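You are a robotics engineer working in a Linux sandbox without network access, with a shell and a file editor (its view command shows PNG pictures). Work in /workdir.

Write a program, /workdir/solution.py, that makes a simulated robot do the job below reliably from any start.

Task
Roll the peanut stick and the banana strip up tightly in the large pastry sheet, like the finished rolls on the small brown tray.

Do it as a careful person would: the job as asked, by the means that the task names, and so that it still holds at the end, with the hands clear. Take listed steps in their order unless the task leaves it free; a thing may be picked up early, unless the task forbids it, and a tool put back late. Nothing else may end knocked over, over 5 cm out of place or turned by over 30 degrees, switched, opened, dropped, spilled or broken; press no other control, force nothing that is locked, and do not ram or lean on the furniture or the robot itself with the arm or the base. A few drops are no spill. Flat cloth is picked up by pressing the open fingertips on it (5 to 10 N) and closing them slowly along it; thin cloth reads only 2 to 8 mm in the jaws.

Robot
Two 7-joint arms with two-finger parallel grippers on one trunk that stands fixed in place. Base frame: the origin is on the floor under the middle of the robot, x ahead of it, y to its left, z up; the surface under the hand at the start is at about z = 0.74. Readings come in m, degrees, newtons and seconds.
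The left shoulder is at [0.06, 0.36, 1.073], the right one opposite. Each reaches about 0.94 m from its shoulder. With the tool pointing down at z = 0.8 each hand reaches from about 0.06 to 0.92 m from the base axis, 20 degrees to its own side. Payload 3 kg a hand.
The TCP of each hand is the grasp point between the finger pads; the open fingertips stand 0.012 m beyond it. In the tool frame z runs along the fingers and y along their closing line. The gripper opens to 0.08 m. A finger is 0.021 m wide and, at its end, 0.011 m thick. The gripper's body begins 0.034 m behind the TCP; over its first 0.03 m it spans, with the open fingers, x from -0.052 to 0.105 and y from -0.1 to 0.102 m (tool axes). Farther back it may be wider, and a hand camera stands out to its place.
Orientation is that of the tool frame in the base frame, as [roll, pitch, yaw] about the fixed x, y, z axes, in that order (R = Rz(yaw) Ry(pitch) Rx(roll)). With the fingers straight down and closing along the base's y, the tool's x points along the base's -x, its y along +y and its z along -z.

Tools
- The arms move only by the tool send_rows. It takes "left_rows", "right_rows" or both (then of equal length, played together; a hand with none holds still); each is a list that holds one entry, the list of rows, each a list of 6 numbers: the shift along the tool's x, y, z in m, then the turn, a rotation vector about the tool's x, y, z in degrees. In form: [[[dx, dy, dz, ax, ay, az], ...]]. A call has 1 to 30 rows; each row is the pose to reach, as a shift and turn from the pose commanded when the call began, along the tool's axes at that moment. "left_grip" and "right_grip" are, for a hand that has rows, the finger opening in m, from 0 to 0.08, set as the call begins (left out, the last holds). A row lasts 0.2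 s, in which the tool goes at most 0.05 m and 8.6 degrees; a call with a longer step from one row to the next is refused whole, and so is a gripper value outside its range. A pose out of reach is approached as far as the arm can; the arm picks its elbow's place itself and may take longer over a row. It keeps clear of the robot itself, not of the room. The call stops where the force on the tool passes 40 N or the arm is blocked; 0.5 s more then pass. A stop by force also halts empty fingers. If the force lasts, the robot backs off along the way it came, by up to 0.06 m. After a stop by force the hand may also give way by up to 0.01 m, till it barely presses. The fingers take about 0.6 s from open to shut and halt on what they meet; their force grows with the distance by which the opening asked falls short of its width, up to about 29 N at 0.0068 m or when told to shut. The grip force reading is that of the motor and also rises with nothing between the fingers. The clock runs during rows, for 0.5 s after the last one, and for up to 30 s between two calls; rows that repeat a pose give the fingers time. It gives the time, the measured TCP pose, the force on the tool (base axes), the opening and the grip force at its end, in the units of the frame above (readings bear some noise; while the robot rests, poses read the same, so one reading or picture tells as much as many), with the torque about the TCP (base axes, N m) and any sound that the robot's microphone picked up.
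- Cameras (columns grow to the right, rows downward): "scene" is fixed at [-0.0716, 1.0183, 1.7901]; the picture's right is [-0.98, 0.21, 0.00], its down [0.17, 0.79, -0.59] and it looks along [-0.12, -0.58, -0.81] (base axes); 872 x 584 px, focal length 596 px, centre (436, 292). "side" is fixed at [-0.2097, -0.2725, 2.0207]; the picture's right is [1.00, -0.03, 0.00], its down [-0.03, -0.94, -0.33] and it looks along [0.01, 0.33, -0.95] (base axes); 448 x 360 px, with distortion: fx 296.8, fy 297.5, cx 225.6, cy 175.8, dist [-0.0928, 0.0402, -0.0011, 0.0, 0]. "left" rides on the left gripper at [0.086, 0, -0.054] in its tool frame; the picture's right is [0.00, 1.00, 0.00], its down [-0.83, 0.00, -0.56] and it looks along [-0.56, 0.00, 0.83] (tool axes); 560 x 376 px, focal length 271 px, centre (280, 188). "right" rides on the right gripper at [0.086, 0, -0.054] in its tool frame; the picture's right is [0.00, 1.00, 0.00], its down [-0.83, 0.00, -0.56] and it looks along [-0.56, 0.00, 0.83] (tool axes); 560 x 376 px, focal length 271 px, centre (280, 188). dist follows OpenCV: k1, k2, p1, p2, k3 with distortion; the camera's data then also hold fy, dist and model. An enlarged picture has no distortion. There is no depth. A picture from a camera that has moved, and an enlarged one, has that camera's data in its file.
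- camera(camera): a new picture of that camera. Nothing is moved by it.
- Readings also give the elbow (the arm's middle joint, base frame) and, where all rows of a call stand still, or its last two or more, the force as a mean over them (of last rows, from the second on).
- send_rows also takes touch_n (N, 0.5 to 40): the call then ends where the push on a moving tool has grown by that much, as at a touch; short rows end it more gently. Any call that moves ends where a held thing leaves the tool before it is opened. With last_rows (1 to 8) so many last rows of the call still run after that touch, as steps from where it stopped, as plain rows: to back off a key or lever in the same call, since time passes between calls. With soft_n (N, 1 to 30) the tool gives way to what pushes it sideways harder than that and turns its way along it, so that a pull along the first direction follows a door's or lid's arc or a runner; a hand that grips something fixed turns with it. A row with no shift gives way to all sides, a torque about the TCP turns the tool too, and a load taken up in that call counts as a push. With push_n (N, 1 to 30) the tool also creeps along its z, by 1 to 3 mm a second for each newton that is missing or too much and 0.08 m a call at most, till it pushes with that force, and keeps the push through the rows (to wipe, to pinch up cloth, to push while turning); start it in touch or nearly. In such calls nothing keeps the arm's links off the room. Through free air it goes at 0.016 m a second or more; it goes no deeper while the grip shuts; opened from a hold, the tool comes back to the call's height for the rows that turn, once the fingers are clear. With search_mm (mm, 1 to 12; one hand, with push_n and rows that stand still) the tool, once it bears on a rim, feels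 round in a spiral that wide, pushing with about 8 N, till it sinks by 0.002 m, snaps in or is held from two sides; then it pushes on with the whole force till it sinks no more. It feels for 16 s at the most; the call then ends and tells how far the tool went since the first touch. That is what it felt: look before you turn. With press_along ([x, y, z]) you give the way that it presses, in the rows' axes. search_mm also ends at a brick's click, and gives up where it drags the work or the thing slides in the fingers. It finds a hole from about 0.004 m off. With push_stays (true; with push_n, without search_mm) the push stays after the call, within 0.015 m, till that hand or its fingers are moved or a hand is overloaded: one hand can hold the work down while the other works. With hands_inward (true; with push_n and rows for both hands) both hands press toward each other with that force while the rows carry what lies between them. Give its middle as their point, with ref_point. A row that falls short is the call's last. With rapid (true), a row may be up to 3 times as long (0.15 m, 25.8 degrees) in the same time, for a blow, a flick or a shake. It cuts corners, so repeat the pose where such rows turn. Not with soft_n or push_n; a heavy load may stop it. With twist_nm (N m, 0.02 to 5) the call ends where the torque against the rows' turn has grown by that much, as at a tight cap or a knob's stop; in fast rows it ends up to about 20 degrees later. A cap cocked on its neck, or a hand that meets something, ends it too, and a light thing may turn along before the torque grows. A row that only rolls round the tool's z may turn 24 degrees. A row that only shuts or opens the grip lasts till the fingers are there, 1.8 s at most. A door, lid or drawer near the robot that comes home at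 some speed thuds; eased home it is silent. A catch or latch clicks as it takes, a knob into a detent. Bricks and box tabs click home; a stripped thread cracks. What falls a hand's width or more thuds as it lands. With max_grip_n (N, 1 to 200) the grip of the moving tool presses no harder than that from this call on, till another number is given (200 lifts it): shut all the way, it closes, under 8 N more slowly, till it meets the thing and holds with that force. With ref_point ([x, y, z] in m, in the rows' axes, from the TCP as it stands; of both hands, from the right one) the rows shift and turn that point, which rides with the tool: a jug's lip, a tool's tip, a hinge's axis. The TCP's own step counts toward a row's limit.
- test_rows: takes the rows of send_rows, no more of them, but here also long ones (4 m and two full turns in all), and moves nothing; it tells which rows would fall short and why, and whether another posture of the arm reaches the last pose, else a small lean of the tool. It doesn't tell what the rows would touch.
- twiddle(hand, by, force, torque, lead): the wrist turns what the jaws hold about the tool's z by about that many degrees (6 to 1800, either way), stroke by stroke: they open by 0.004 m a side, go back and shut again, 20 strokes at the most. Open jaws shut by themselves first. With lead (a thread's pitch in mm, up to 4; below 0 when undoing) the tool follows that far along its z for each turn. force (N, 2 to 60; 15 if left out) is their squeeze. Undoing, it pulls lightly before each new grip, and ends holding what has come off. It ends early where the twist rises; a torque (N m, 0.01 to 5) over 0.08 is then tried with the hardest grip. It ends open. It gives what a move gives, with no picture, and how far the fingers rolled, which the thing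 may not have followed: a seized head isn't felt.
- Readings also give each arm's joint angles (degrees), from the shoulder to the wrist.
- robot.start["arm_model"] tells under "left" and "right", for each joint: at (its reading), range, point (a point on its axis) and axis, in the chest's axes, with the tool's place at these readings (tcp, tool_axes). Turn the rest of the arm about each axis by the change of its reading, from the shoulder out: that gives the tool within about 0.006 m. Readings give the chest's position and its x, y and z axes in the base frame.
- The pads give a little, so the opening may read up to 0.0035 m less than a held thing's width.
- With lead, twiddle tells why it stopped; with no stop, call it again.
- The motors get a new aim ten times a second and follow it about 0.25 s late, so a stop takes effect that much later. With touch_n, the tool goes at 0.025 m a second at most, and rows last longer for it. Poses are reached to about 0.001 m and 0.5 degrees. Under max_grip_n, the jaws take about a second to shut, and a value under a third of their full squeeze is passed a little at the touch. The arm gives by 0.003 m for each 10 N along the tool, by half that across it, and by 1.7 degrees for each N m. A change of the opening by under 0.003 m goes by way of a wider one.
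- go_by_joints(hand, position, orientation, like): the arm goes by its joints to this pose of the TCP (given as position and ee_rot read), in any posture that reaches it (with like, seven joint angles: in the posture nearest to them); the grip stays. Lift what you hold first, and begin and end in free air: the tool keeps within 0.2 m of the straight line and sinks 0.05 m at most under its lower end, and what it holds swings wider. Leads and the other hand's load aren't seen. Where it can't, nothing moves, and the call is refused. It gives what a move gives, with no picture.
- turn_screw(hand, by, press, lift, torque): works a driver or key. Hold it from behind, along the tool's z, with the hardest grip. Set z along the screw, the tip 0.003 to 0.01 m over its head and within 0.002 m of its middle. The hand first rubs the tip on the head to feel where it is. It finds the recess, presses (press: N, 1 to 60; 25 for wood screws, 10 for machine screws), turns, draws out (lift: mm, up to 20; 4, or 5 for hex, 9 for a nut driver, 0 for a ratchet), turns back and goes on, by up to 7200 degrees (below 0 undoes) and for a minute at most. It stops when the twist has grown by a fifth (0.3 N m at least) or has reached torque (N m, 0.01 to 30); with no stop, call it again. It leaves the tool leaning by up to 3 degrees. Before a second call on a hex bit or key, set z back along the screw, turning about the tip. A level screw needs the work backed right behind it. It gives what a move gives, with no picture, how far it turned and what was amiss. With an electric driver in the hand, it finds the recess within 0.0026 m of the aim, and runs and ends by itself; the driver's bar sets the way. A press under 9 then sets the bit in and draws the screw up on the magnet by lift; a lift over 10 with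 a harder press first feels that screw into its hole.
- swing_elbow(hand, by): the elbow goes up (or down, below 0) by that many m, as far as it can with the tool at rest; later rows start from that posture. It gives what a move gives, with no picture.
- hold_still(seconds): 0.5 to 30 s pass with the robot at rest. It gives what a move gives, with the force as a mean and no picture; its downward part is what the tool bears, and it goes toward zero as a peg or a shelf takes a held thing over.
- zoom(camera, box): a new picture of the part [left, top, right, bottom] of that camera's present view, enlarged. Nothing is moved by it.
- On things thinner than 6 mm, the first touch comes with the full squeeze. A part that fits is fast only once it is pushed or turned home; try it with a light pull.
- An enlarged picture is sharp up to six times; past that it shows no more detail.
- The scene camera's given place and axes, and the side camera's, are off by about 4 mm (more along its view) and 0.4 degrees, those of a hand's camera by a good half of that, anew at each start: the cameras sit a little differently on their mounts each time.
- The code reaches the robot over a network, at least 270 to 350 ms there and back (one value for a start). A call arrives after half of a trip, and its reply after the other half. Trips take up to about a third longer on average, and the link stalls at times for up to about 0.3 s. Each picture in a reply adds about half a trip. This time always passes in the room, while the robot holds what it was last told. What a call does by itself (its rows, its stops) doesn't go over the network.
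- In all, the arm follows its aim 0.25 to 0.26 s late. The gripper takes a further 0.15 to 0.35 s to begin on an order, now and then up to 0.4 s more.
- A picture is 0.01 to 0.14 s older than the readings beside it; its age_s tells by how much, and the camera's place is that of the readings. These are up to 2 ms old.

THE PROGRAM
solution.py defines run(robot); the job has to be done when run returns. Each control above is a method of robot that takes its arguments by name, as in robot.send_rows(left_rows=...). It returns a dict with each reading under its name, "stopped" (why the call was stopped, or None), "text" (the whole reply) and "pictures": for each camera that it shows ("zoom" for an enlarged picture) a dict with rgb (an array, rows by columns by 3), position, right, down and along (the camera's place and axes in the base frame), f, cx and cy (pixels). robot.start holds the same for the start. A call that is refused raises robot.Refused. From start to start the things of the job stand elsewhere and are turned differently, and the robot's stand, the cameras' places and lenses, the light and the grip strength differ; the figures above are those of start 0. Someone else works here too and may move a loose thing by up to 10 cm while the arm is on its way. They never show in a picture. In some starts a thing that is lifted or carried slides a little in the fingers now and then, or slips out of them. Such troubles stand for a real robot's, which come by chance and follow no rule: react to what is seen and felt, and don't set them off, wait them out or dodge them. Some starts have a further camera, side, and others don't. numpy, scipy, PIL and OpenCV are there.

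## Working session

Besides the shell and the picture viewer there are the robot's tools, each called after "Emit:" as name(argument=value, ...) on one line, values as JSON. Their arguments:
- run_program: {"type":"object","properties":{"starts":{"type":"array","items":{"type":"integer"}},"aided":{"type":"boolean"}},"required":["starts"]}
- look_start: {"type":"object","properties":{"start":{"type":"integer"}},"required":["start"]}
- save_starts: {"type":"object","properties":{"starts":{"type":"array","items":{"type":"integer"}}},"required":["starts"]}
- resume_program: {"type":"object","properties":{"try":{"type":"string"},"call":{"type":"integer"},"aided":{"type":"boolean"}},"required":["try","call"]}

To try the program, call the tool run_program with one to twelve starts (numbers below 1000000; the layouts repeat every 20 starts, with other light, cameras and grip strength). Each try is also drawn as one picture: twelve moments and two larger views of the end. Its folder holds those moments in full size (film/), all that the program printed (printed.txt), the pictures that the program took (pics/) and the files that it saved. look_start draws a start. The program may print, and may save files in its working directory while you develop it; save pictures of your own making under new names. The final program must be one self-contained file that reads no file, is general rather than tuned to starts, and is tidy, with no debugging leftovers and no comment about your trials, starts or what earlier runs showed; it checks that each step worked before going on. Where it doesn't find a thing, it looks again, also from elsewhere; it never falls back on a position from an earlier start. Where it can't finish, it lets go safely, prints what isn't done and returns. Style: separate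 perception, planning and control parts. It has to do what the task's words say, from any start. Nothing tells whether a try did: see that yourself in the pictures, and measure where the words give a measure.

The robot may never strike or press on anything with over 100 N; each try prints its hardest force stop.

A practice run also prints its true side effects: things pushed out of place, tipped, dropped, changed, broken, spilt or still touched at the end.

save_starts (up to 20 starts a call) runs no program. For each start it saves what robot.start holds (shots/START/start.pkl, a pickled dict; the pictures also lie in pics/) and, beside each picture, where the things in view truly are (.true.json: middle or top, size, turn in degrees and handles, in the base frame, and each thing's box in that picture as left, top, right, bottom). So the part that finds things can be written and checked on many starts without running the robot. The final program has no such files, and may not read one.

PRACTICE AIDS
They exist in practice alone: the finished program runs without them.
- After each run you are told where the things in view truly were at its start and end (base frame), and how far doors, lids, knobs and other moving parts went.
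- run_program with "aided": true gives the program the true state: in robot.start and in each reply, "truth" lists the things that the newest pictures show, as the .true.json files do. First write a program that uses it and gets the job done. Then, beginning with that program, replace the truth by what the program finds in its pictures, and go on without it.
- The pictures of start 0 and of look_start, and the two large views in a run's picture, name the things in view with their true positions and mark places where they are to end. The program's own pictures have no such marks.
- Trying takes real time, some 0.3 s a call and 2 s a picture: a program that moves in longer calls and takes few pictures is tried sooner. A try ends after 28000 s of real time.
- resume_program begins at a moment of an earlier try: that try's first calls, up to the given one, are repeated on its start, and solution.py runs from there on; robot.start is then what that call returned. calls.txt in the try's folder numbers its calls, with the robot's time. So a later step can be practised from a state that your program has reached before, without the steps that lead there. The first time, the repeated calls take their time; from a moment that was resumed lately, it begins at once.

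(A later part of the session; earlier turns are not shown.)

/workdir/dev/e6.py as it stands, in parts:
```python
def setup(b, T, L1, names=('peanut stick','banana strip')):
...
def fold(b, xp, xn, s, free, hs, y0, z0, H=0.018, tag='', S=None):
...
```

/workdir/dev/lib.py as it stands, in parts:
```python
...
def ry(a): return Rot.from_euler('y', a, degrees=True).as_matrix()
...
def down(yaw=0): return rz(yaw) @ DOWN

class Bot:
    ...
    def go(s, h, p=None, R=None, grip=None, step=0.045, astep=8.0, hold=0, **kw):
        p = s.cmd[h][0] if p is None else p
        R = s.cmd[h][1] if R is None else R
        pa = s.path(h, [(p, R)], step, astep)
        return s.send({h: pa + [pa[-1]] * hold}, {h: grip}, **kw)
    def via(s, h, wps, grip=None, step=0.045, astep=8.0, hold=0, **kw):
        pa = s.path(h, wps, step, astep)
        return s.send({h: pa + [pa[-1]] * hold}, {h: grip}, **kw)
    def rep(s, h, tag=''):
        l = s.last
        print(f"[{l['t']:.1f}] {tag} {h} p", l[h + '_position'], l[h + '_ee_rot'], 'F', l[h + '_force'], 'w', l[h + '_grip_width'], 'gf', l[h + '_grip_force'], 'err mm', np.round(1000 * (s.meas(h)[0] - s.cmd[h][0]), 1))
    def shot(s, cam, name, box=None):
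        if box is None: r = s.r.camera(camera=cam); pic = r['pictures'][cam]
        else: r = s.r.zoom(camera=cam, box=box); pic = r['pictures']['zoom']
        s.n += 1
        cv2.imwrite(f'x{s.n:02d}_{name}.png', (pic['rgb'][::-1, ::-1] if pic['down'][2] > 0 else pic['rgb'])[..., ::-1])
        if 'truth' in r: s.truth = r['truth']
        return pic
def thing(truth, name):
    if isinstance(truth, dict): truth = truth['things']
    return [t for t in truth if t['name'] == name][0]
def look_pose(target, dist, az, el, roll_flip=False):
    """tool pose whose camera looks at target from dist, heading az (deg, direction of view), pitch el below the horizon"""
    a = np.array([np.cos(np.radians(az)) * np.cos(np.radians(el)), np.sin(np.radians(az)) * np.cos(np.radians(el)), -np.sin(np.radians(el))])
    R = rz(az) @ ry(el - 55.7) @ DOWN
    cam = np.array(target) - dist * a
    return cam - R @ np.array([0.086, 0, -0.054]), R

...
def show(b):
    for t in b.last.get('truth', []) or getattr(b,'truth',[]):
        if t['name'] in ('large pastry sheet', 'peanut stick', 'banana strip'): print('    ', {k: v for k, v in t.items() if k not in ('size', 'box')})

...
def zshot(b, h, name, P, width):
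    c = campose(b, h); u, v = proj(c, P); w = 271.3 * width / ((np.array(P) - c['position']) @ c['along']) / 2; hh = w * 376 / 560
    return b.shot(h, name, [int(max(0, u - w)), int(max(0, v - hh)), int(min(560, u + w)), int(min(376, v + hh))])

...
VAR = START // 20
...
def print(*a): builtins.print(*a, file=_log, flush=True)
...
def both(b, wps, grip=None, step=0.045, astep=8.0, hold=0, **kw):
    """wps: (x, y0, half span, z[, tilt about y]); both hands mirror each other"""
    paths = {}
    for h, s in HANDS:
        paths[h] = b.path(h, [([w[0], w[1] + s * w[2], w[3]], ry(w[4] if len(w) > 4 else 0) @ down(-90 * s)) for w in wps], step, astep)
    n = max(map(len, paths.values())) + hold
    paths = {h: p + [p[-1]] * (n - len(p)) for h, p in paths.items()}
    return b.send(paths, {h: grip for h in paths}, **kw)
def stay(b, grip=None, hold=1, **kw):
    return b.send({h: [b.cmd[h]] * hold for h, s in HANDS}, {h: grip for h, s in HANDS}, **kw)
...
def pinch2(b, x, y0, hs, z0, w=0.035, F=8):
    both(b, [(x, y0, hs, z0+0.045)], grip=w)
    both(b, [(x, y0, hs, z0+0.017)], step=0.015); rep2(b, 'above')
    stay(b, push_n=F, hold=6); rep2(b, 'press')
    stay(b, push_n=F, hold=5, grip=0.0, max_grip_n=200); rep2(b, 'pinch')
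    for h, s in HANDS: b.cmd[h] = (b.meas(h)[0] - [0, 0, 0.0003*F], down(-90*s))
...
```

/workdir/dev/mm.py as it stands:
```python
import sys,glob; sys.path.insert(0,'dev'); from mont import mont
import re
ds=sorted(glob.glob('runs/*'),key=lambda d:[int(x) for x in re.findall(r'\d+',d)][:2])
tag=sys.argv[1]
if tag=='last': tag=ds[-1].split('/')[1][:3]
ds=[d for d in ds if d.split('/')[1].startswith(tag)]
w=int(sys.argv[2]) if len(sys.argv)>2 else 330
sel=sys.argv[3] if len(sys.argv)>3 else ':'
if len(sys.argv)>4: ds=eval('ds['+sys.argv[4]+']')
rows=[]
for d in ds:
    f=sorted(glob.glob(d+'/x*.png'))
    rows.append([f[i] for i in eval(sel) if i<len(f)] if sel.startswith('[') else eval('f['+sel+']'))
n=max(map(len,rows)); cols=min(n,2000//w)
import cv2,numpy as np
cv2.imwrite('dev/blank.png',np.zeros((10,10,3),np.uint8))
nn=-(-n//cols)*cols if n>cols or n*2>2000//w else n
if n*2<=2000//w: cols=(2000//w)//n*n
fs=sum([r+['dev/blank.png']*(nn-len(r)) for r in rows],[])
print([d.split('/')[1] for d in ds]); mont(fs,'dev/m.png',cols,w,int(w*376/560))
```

View /workdir/dev/m.png

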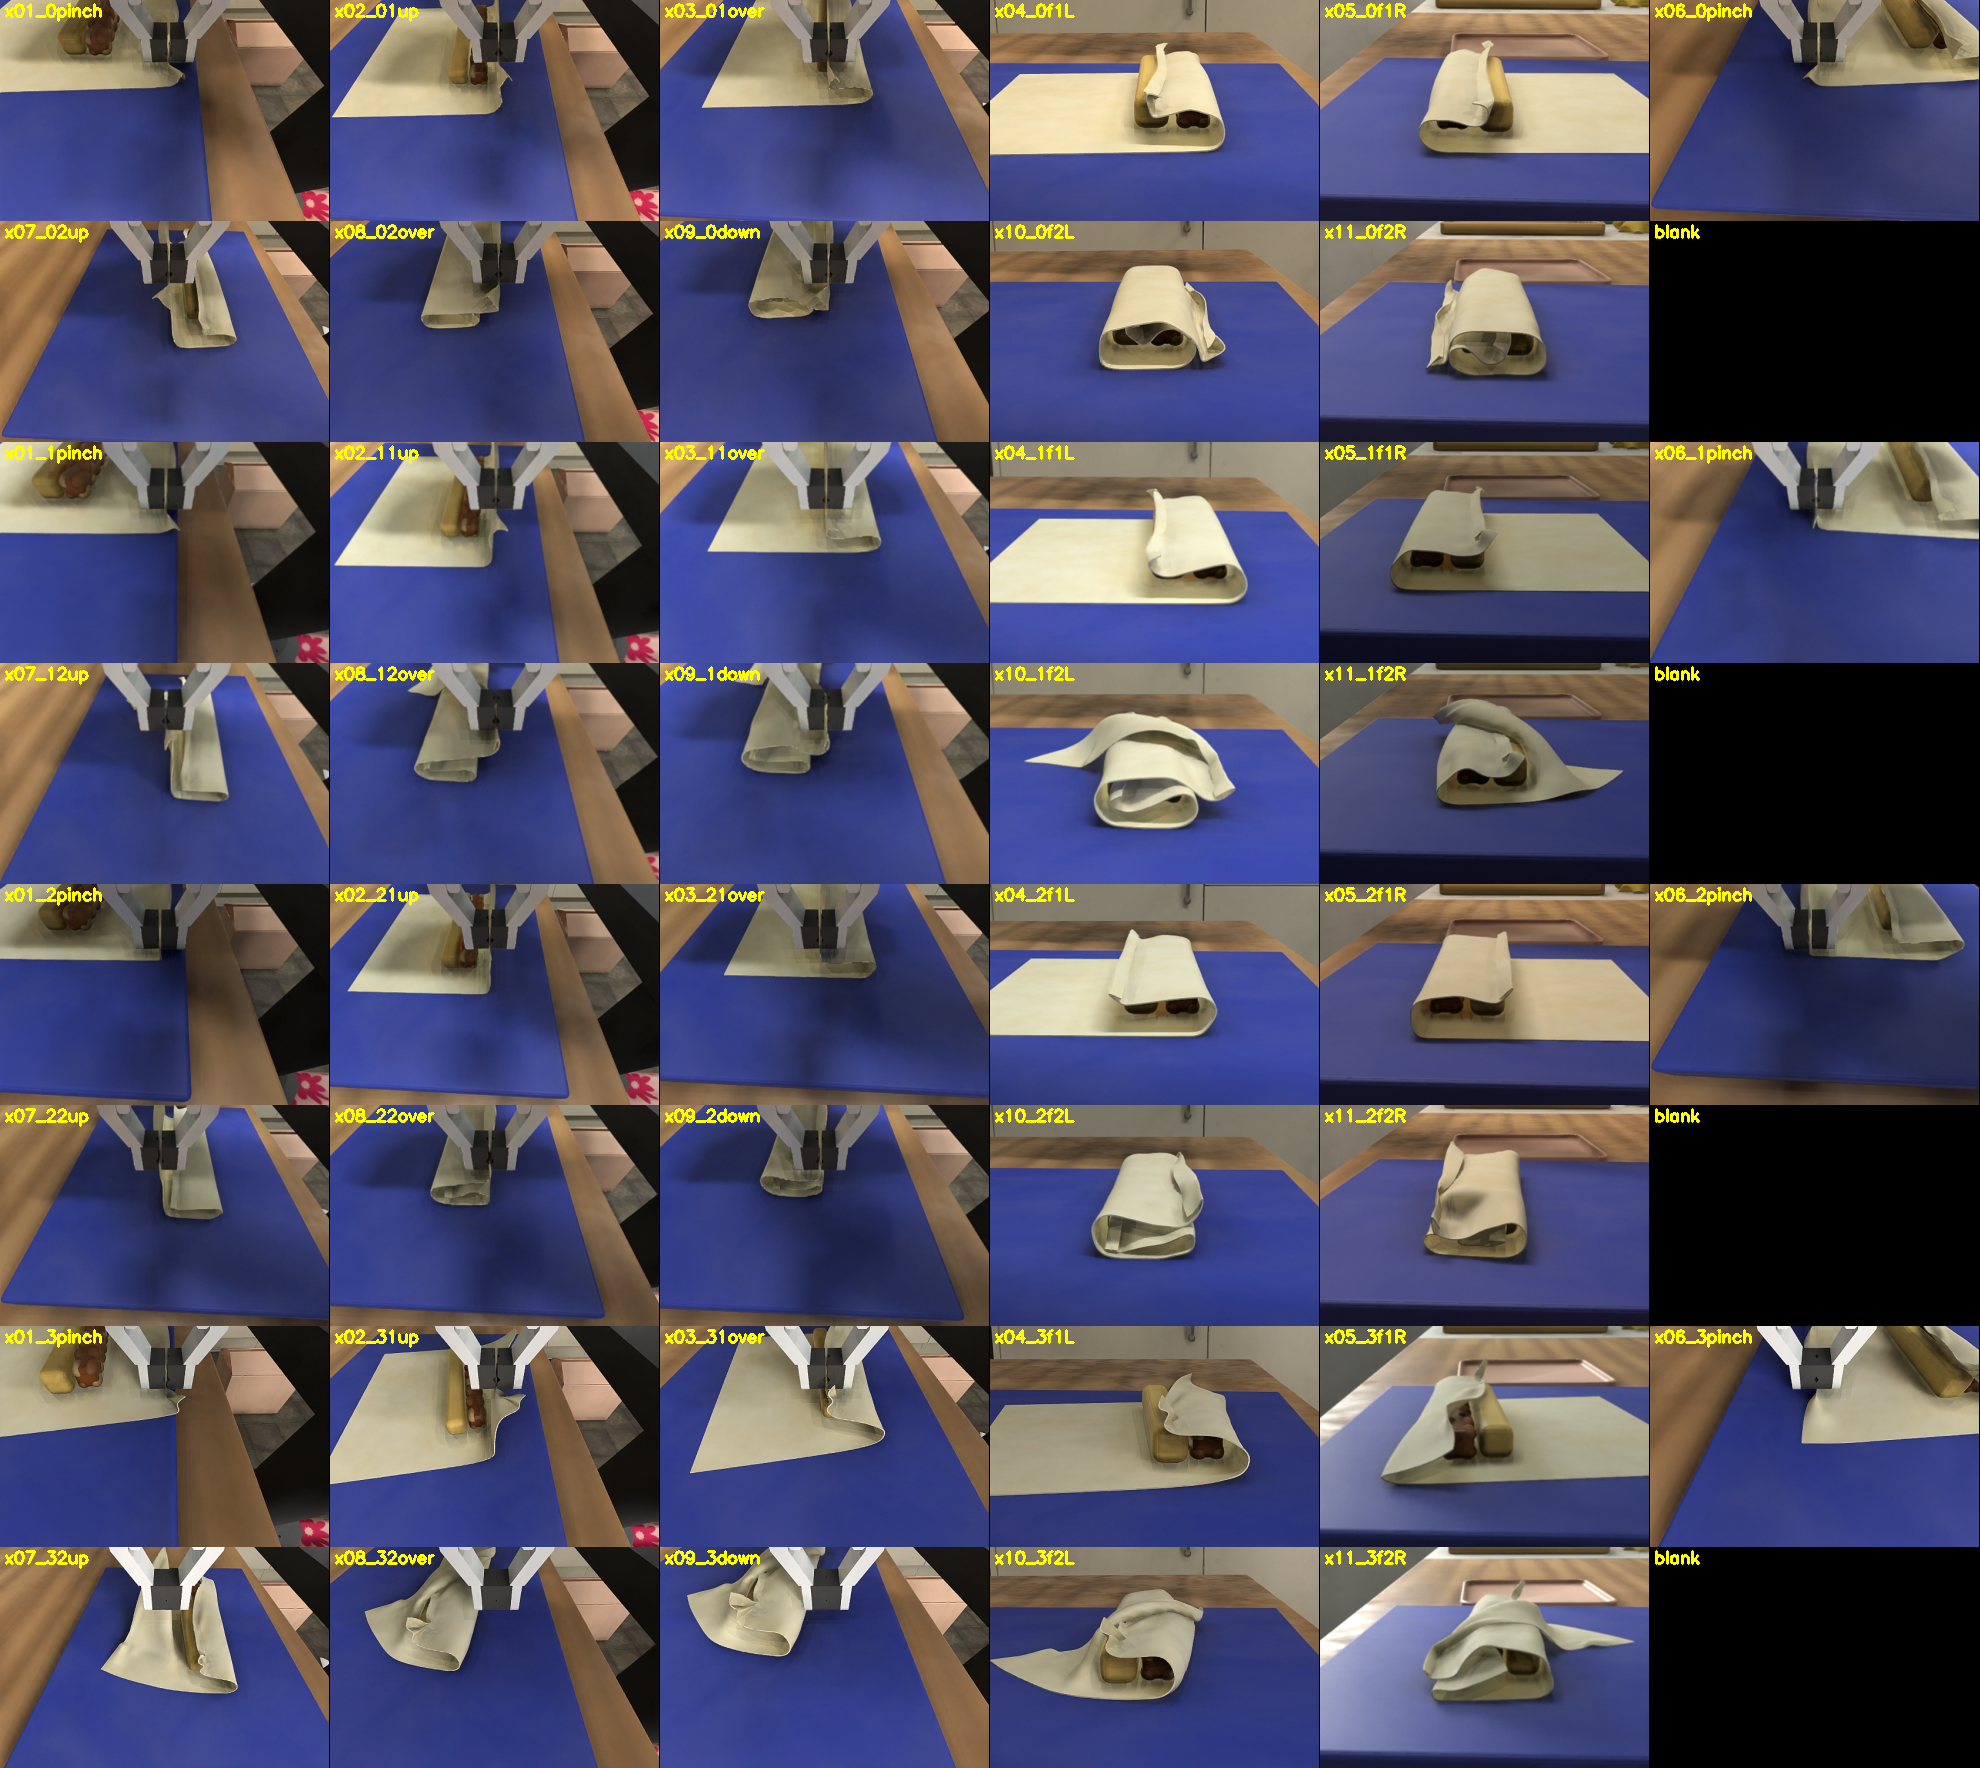

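```bash
cd /workdir; python3 -c "
import cv2,numpy as np
fs=['runs/008_start0/x04_0f1L.png','runs/008_start0/x10_0f2L.png','runs/008_start0/x11_0f2R.png','runs/008_start40/x04_2f1L.png','runs/008_start40/x05_2f1R.png','runs/008_start20/x04_1f1L.png']
ims=[cv2.imread(f) for f in fs]; print([i.shape for i in ims])
ims=[cv2.resize(i[int(i.shape[0]*.1):int(i.shape[0]*.8),int(i.shape[1]*.25):int(i.shape[1]*.8)],(600,512),interpolation=cv2.INTER_CUBIC) for i in ims]
cv2.imwrite('dev/m.png',np.vstack([np.hstack(ims[:3]),np.hstack(ims[3:])]))
"; grep -E "sheet" runs/008_start0/log.txt;  grep -E "sheet" runs/008_start40/log.txt
```

```text
[(376, 560, 3), (376, 560, 3), (376, 560, 3), (376, 560, 3), (376, 560, 3), (376, 560, 3)]
     {'name': 'large pastry sheet', 'centre': [0.423, 0.001, 0.757], 'corners': [[0.51, -0.082, 0.756], [0.505, 0.088, 0.756], [0.345, 0.079, 0.758], [0.345, -0.079, 0.757]], 'top_z': 0.763}
     {'name': 'large pastry sheet', 'centre': [0.434, 0.002, 0.761], 'corners': [[0.506, -0.081, 0.756], [0.503, 0.089, 0.756], [0.392, 0.085, 0.763], [0.389, -0.083, 0.763]], 'top_z': 0.778}
     {'name': 'large pastry sheet', 'centre': [0.442, 0.0, 0.762], 'corners': [[0.499, -0.079, 0.756], [0.503, 0.083, 0.758], [0.397, 0.083, 0.763], [0.402, -0.086, 0.763]], 'top_z': 0.778}
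     {'name': 'large pastry sheet', 'centre': [0.414, -0.001, 0.766], 'corners': [[0.438, -0.083, 0.763], [0.438, 0.083, 0.764], [0.391, 0.083, 0.765], [0.391, -0.08, 0.757]], 'top_z': 0.776}
     {'name': 'large pastry sheet', 'centre': [0.422, -0.001, 0.757], 'corners': [[0.504, -0.088, 0.756], [0.508, 0.082, 0.756], [0.352, 0.084, 0.756], [0.352, -0.084, 0.756]], 'top_z': 0.764}
     {'name': 'large pastry sheet', 'centre': [0.44, -0.002, 0.762], 'corners': [[0.502, -0.088, 0.756], [0.506, 0.081, 0.756], [0.397, 0.084, 0.767], [0.397, -0.085, 0.763]], 'top_z': 0.778}
     {'name': 'large pastry sheet', 'centre': [0.448, -0.001, 0.763], 'corners': [[0.494, 0.081, 0.756], [0.409, 0.086, 0.767], [0.405, -0.084, 0.763], [0.497, -0.087, 0.756]], 'top_z': 0.778}
     {'name': 'large pastry sheet', 'centre': [0.422, -0.001, 0.768], 'corners': [[0.44, -0.086, 0.766], [0.445, 0.082, 0.764], [0.407, 0.085, 0.766], [0.406, -0.085, 0.773]], 'top_z': 0.781}
```

View /workdir/dev/m.png

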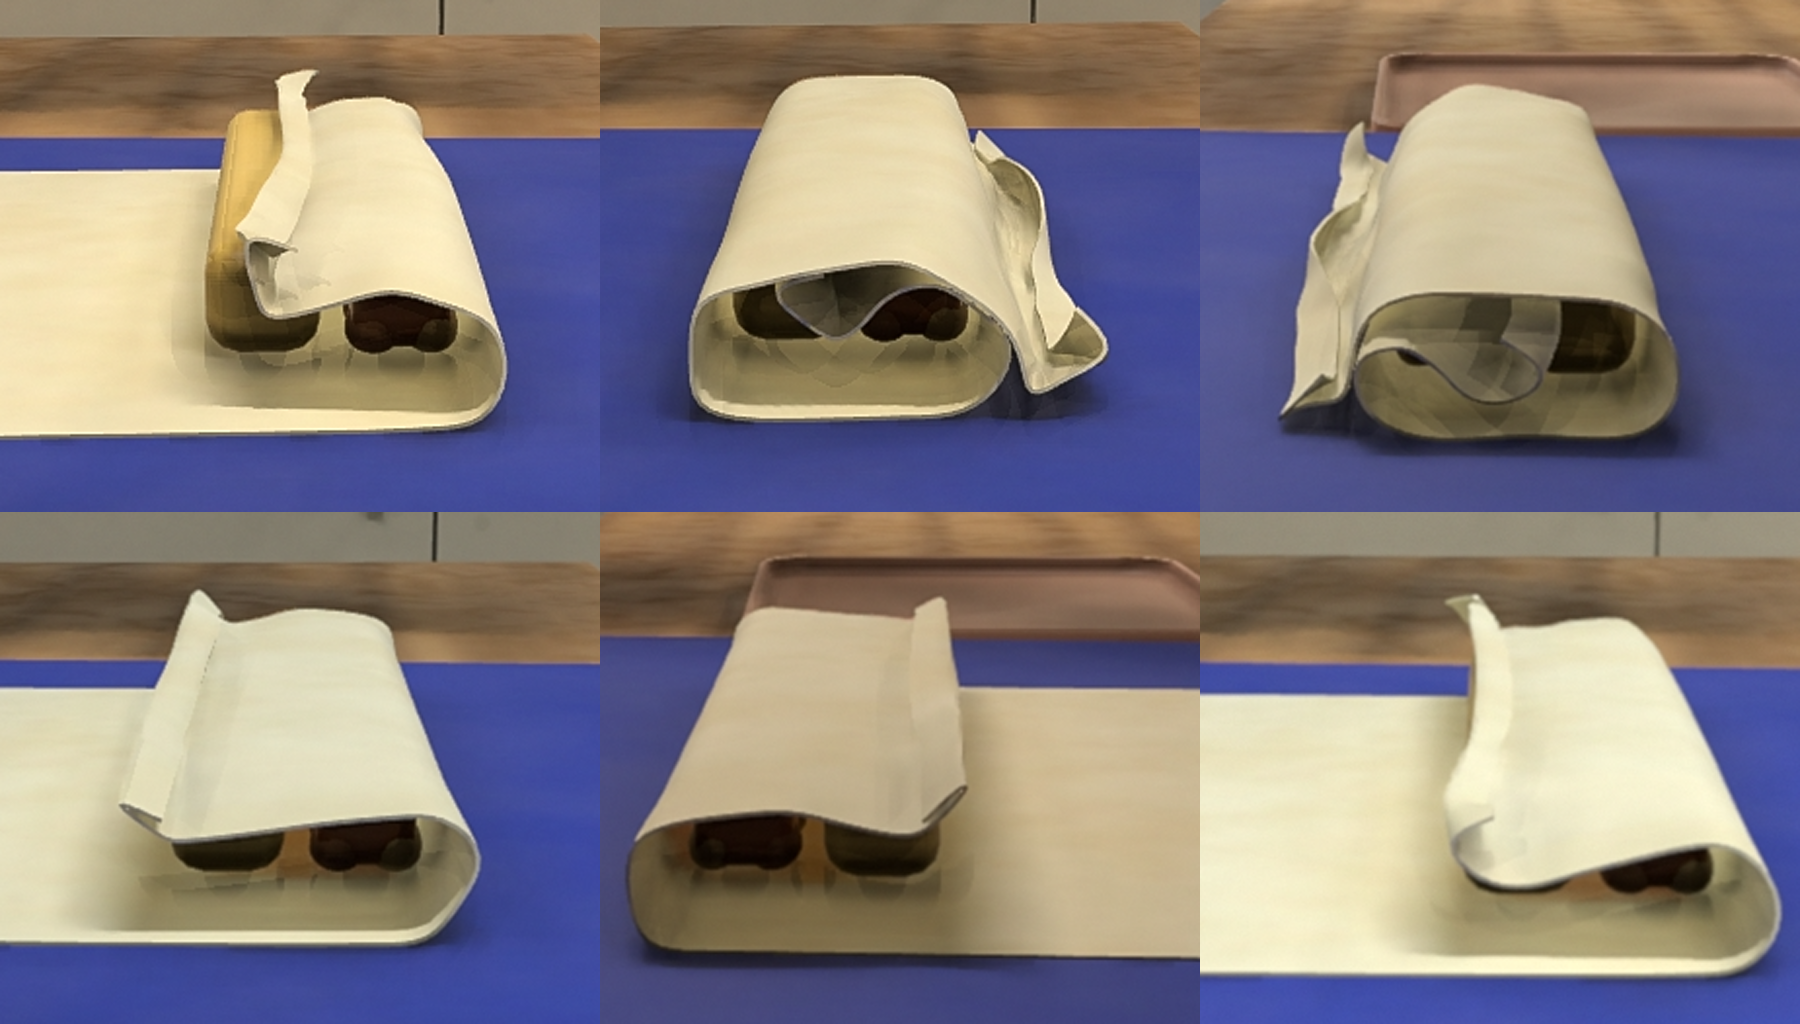

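```bash
cd /workdir; python3 - <<'EOF'
s=open('dev/e6.py').read()
open('dev/lib2.py','w').write(s[:s.index('def run')]+'''
def watch(b, xc, y0, z0):
    pl, Rl = look_pose([xc, y0+0.085, z0+0.01], 0.24, -90, 12)
    b.go('left', pl, Rl, grip=0.08)
def fold1(b, T, L1, d=0.025, w=0.035, hs=0.066, S=lambda n: None):
    x0,y0,z0,xc = setup(b,T,L1)
    x = x0+d-w/2
    both(b, [(x,y0,0.1,z0+0.08)])
    pinch2(b,x,y0,hs,z0,w,8); b.shot('left','tmp'); show(b)
    xs=thing(b.truth,'peanut stick')['centre'][0]-0.008
    xe=fold(b,b.cmd['left'][0][0],xs,1,L1-0.012,hs,y0,z0,0.018,'1',S)
    stay(b,grip=0.012,hold=2)
    both(b,[(xe+0.004,y0,hs,z0+0.07),(xe+0.004,y0,0.12,z0+0.09)],step=0.015)
    return y0,z0
def centre(b):
    b.shot('left','tmp'); return (thing(b.truth,'peanut stick')['centre'][0]+thing(b.truth,'banana strip')['centre'][0])/2
def fold2(b, L1, y0, z0, d=0.025, w=0.035, hs=0.066, S=lambda n: None):
    xc=centre(b)
    c=np.array(thing(b.truth,'large pastry sheet')['corners']); x1=np.sort(c[:,0])[2:].mean()
    x=x1-d+w/2
    both(b, [(x,y0,0.1,z0+0.08)])
    pinch2(b,x,y0,hs,z0,w,8); xs=centre(b)+0.016
    xe=fold(b,b.cmd['left'][0][0],xs,-1,0.138-L1-0.012,hs,y0,z0,0.021,'2',S)
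    both(b,[(xe+0.004,y0,hs,z0+0.022)],step=0.005); S('down')
    stay(b,grip=0.012,hold=2)
    both(b,[(xe,y0,hs,z0+0.07),(xe,y0,0.12,z0+0.09)],step=0.015)
''')
s=open('dev/lib.py').read()
s=s.replace("        s.n += 1\n        cv2.imwrite(","        s.n += 1\n        if name != 'tmp': cv2.imwrite(")
open('dev/lib.py','w').write(s)
EOF
cat > dev/e7.py <<'EOF'
def run(robot):
    b = Bot(robot); T = robot.start['truth']
    L1=[0.07,0.07,0.06,0.055,0.05,0.05][VAR]
    y0,z0=fold1(b,T,L1)
    if VAR>=3: fold2(b,L1,y0,z0)
    xc=centre(b); watch(b,xc,y0,z0)
    S=lambda n: zshot(b,'left',f'{VAR}{n}',[xc+(0.02 if VAR<3 else -0.01),y0+0.06,z0+0.02],0.14)
    S('start'); h='right'
    if VAR<3:
        F=[3,8,1][VAR]
        b.go(h,[xc-0.012,y0,z0+0.07],down(0),grip=0.07)
        b.go(h,[xc-0.012,y0,z0+0.037],step=0.015)
        b.go(h,push_n=F,hold=6); b.rep(h,'press')
        for i in range(4):
            b.go(h,b.cmd[h][0]+[0.018,0,0],down(0),step=0.003,push_n=F); b.rep(h,'roll'); S(f'roll{i}'); show(b)
        b.go(h,b.cmd[h][0]+[0,0,0.06]); S('end')
    else:
        b.go(h,[xc,y0,z0+0.07],down(90),grip=0.07)
        b.go(h,[xc,y0,z0+0.0165],step=0.015)
        b.go(h,grip=0.0,max_grip_n=10); b.rep(h,'grip'); S('grip')
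        b.go(h,[xc,y0,z0+0.045],step=0.008); S('lift')
        if VAR==3:
            b.go(h,[xc,y0,z0+0.09],step=0.01); b.go(h,R=ry(60)@down(90)); S('tilt')
            b.go(h,R=down(90)); b.go(h,[xc,y0,z0+0.018],step=0.008)
        elif VAR==4:
            b.via(h,[([xc+0.02,y0,z0+0.032],down(90)),([xc-0.01,y0,z0+0.021],down(90))],step=0.004); S('sweep')
            b.go(h,[xc-0.02,y0,z0+0.018],step=0.004)
        else:
            b.go(h,[xc+0.01,y0,z0+0.04],ry(-22)@down(90),step=0.004,astep=4)
            b.go(h,[xc-0.01,y0,z0+0.028],step=0.004); S('sweep')
            b.go(h,[xc-0.02,y0,z0+0.018],down(90),step=0.002,astep=4)
        S('down')
        b.go(h,grip=0.055); b.go(h,b.cmd[h][0]+[0,0,0.06],step=0.015); S('end'); show(b)
EOF
cat dev/lib.py dev/lib2.py dev/e7.py > solution.py
```

```text
(no output)
```

Emit:
run_program(starts=[0,20,40,60,80,100], aided=true)

```text
start 0: the program ran to its end; ended at 89 s after 47 calls; force stops 0; side effects: none; picture: runs/009_start0/film.png
truly, at the start (base frame, m): large pastry sheet middle [0.429, 0.0, 0.756]; peanut stick middle [0.43, 0.288, 0.752], turned -89.0 degrees; banana strip middle [0.353, 0.304, 0.748], turned -64.0 degrees; blue pastry board middle [0.444, 0.011, 0.748], turned -93.0 degrees; filling dish middle [0.458, 0.289, 0.745], turned -89.0 degrees; finished pastry roll middle [0.704, 0.088, 0.754], turned -73.0 degrees; small brown tray middle [0.734, 0.096, 0.751], turned -76.0 degrees; finished pastry roll middle [0.76, 0.102, 0.754], turned -80.0 degrees
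truly, at the end (base frame, m): large pastry sheet middle [0.472, 0.002, 0.762]; peanut stick middle [0.45, 0.003, 0.765], turned -87.0 degrees; banana strip middle [0.466, 0.001, 0.765], turned -87.0 degrees; blue pastry board middle [0.444, 0.011, 0.748], turned -93.0 degrees; filling dish middle [0.458, 0.289, 0.745], turned -89.0 degrees; finished pastry roll middle [0.704, 0.088, 0.754], turned -73.0 degrees; small brown tray middle [0.734, 0.096, 0.751], turned -76.0 degrees; finished pastry roll middle [0.76, 0.102, 0.754], turned -80.0 degrees

start 20: the program ran to its end; ended at 91 s after 47 calls; force stops 0; side effects: none; picture: runs/009_start20/film.png
truly, at the start (base frame, m): large pastry sheet middle [0.429, 0.0, 0.756]; peanut stick middle [0.43, 0.288, 0.752], turned -89.0 degrees; banana strip middle [0.353, 0.304, 0.748], turned -64.0 degrees; blue pastry board middle [0.444, 0.011, 0.748], turned -93.0 degrees; filling dish middle [0.458, 0.288, 0.745], turned -89.0 degrees; finished pastry roll middle [0.704, 0.088, 0.754], turned -73.0 degrees; small brown tray middle [0.734, 0.096, 0.751], turned -76.0 degrees; finished pastry roll middle [0.76, 0.102, 0.754], turned -80.0 degrees
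truly, at the end (base frame, m): large pastry sheet middle [0.48, 0.002, 0.764]; peanut stick middle [0.473, 0.002, 0.765], turned -90.0 degrees; banana strip middle [0.499, 0.001, 0.765], turned -89.0 degrees; blue pastry board middle [0.444, 0.011, 0.748], turned -93.0 degrees; filling dish middle [0.458, 0.288, 0.745], turned -89.0 degrees; finished pastry roll middle [0.704, 0.088, 0.754], turned -73.0 degrees; small brown tray middle [0.734, 0.096, 0.751], turned -76.0 degrees; finished pastry roll middle [0.76, 0.102, 0.754], turned -80.0 degrees

start 40: the program ran to its end; ended at 90 s after 47 calls; force stops 0; side effects: none; picture: runs/009_start40/film.png
truly, at the start (base frame, m): large pastry sheet middle [0.429, 0.0, 0.756]; peanut stick middle [0.43, 0.288, 0.752], turned -89.0 degrees; banana strip middle [0.353, 0.304, 0.748], turned -64.0 degrees; blue pastry board middle [0.444, 0.011, 0.748], turned -93.0 degrees; finished pastry roll middle [0.704, 0.088, 0.754], turned -73.0 degrees; filling dish middle [0.458, 0.289, 0.745], turned -89.0 degrees; small brown tray middle [0.734, 0.096, 0.751], turned -76.0 degrees; finished pastry roll middle [0.76, 0.102, 0.754], turned -80.0 degrees
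truly, at the end (base frame, m): large pastry sheet middle [0.44, 0.001, 0.761]; peanut stick middle [0.407, 0.001, 0.765], turned -90.0 degrees; banana strip middle [0.424, 0.001, 0.765], turned -90.0 degrees; blue pastry board middle [0.444, 0.011, 0.748], turned -93.0 degrees; filling dish middle [0.458, 0.289, 0.745], turned -89.0 degrees; finished pastry roll middle [0.704, 0.088, 0.754], turned -73.0 degrees; small brown tray middle [0.734, 0.096, 0.751], turned -76.0 degrees; finished pastry roll middle [0.76, 0.102, 0.754], turned -80.0 degrees

start 60: the program ran to its end; ended at 119 s after 61 calls; force stops 0; side effects: none; picture: runs/009_start60/film.png
truly, at the start (base frame, m): large pastry sheet middle [0.429, 0.0, 0.756]; peanut stick middle [0.43, 0.288, 0.752], turned -89.0 degrees; banana strip middle [0.353, 0.304, 0.748], turned -64.0 degrees; blue pastry board middle [0.444, 0.011, 0.748], turned -93.0 degrees; filling dish middle [0.458, 0.288, 0.745], turned -89.0 degrees; finished pastry roll middle [0.704, 0.088, 0.754], turned -73.0 degrees; small brown tray middle [0.734, 0.096, 0.751], turned -76.0 degrees; finished pastry roll middle [0.76, 0.102, 0.754], turned -80.0 degrees
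truly, at the end (base frame, m): large pastry sheet middle [0.453, -0.003, 0.763]; peanut stick middle [0.452, -0.009, 0.765], turned -88.0 degrees; banana strip middle [0.434, -0.002, 0.766], turned -88.0 degrees; blue pastry board middle [0.444, 0.011, 0.748], turned -93.0 degrees; filling dish middle [0.458, 0.288, 0.745], turned -89.0 degrees; finished pastry roll middle [0.704, 0.088, 0.754], turned -73.0 degrees; small brown tray middle [0.734, 0.096, 0.751], turned -76.0 degrees; finished pastry roll middle [0.76, 0.102, 0.754], turned -80.0 degrees

start 80: the program ran to its end; ended at 114 s after 59 calls; force stops 0; side effects: none; picture: runs/009_start80/film.png
truly, at the start (base frame, m): large pastry sheet middle [0.429, 0.0, 0.756]; peanut stick middle [0.43, 0.288, 0.752], turned -89.0 degrees; banana strip middle [0.353, 0.304, 0.748], turned -64.0 degrees; filling dish middle [0.458, 0.289, 0.745], turned -89.0 degrees; finished pastry roll middle [0.704, 0.088, 0.754], turned -73.0 degrees; small brown tray middle [0.734, 0.096, 0.751], turned -76.0 degrees; finished pastry roll middle [0.76, 0.102, 0.754], turned -80.0 degrees; blue pastry board middle [0.444, 0.011, 0.748], turned -93.0 degrees
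truly, at the end (base frame, m): large pastry sheet middle [0.378, 0.003, 0.765]; peanut stick middle [0.377, -0.001, 0.765], turned -91.0 degrees; banana strip middle [0.393, 0.004, 0.765], turned -91.0 degrees; blue pastry board middle [0.444, 0.011, 0.748], turned -93.0 degrees; filling dish middle [0.458, 0.289, 0.745], turned -89.0 degrees; finished pastry roll middle [0.704, 0.088, 0.754], turned -73.0 degrees; small brown tray middle [0.734, 0.096, 0.751], turned -76.0 degrees; finished pastry roll middle [0.76, 0.102, 0.754], turned -80.0 degrees

start 100: the program ran to its end; ended at 119 s after 60 calls; force stops 0; side effects: none; picture: runs/009_start100/film.png
truly, at the start (base frame, m): large pastry sheet middle [0.429, 0.0, 0.756]; peanut stick middle [0.43, 0.288, 0.752], turned -89.0 degrees; banana strip middle [0.353, 0.304, 0.748], turned -64.0 degrees; finished pastry roll middle [0.704, 0.088, 0.754], turned -73.0 degrees; small brown tray middle [0.734, 0.096, 0.751], turned -76.0 degrees; finished pastry roll middle [0.76, 0.102, 0.754], turned -80.0 degrees; filling dish middle [0.458, 0.289, 0.745], turned -89.0 degrees; blue pastry board middle [0.444, 0.011, 0.748], turned -93.0 degrees
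truly, at the end (base frame, m): large pastry sheet middle [0.38, 0.002, 0.764]; peanut stick middle [0.378, 0.0, 0.765], turned -91.0 degrees; banana strip middle [0.394, 0.004, 0.765], turned -91.0 degrees; blue pastry board middle [0.444, 0.011, 0.748], turned -93.0 degrees; filling dish middle [0.458, 0.289, 0.745], turned -89.0 degrees; finished pastry roll middle [0.704, 0.088, 0.754], turned -73.0 degrees; small brown tray middle [0.734, 0.096, 0.751], turned -76.0 degrees; finished pastry roll middle [0.76, 0.102, 0.754], turned -80.0 degrees
```

```bash
cd /workdir; for d in $(ls -d runs/*|tail -6); do echo $d; grep -E "pinch|STOP|roll |grip " $d/log.txt | awk '{print $2,$3,$5,$6,$7,$12,$13,$14,$15,$16}' | tr '\n' ';'; echo; done; python3 dev/mm.py last
```

```text
runs/009_start0
pinch left [0.3541, 0.064, 0.7691] [2.3, 1.0, 7.4] w 0.0018;pinch right [0.3533, -0.065, 0.769] [3.9, -1.7, 7.6] w 0.0016;roll right [0.4286, -0.0011, 0.7859] [-1.4, 0.2, 2.7] w 0.0698;roll right [0.4466, -0.0012, 0.7859] [-1.2, 0.3, 3.5] w 0.0698;roll right [0.4644, -0.0006, 0.7856] [-1.5, -0.4, 5.1] w 0.0697;roll right [0.4835, -0.0013, 0.7857] [-0.2, 0.0, 4.2] w 0.0697;
runs/009_start100
pinch left [0.3528, 0.0646, 0.769] [2.7, -0.8, 6.6] w 0.0014;pinch right [0.3534, -0.066, 0.769] [1.2, -2.7, 12.0] w 0.0016;pinch left [0.4916, 0.0656, 0.769] [-4.3, 0.2, 10.3] w 0.0016;pinch right [0.4907, -0.0661, 0.7689] [-3.7, 0.9, 9.9] w 0.0017;grip right [0.4054, 0.0006, 0.7715] [0.0, 0.2, 0.2] w 0.0344;
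runs/009_start20
pinch left [0.354, 0.065, 0.769] [1.2, -0.8, 9.2] w 0.0016;pinch right [0.3527, -0.0651, 0.7691] [-0.7, 0.7, 9.6] w 0.0014;roll right [0.4288, -0.0012, 0.7857] [-4.4, 0.4, 10.2] w 0.0702;roll right [0.4472, -0.0016, 0.7857] [-2.8, 1.0, 7.0] w 0.0702;roll right [0.4645, -0.0011, 0.7855] [-4.1, 0.7, 7.2] w 0.0703;roll right [0.4835, -0.0015, 0.7862] [-3.2, 1.0, 8.7] w 0.0702;
runs/009_start40
pinch left [0.3533, 0.0649, 0.7689] [3.0, -0.1, 7.9] w 0.0013;pinch right [0.3515, -0.0664, 0.7689] [0.7, -0.7, 7.1] w 0.0016;roll right [0.4194, 0.0001, 0.7873] [0.0, -0.2, 0.1] w 0.0697;roll right [0.4379, 0.0002, 0.7859] [0.6, 0.2, 0.6] w 0.0697;roll right [0.4559, 0.0005, 0.7834] [0.6, -1.1, 0.6] w 0.0697;roll right [0.4733, 0.0002, 0.7801] [-0.6, -0.3, -0.1] w 0.0697;
runs/009_start60
pinch left [0.3539, 0.0664, 0.769] [3.2, -1.1, 6.8] w 0.0014;pinch right [0.3518, -0.065, 0.7691] [-0.3, 0.1, 8.2] w 0.0015;pinch left [0.497, 0.0662, 0.7689] [-3.1, -0.8, 6.6] w 0.0019;pinch right [0.4975, -0.0665, 0.7692] [-3.4, -1.3, 6.7] w 0.0017;grip right [0.4219, -0.0009, 0.772] [1.7, -0.1, 0.9] w 0.0339;stopped in 8 (right hand): the tool; the commanded pose;
runs/009_start80
pinch left [0.3538, 0.0643, 0.7689] [1.9, -1.1, 9.3] w 0.0018;pinch right [0.3523, -0.0643, 0.769] [3.1, 1.4, 7.8] w 0.0021;pinch left [0.4861, 0.0681, 0.769] [-3.3, 0.4, 9.6] w 0.0017;pinch right [0.485, -0.0693, 0.769] [-2.6, -0.9, 9.6] w 0.002;grip right [0.4051, -0.0, 0.774] [0.6, 1.0, 1.3] w 0.0346;
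['009_start0', '009_start20', '009_start40', '009_start60', '009_start80', '009_start100']
```

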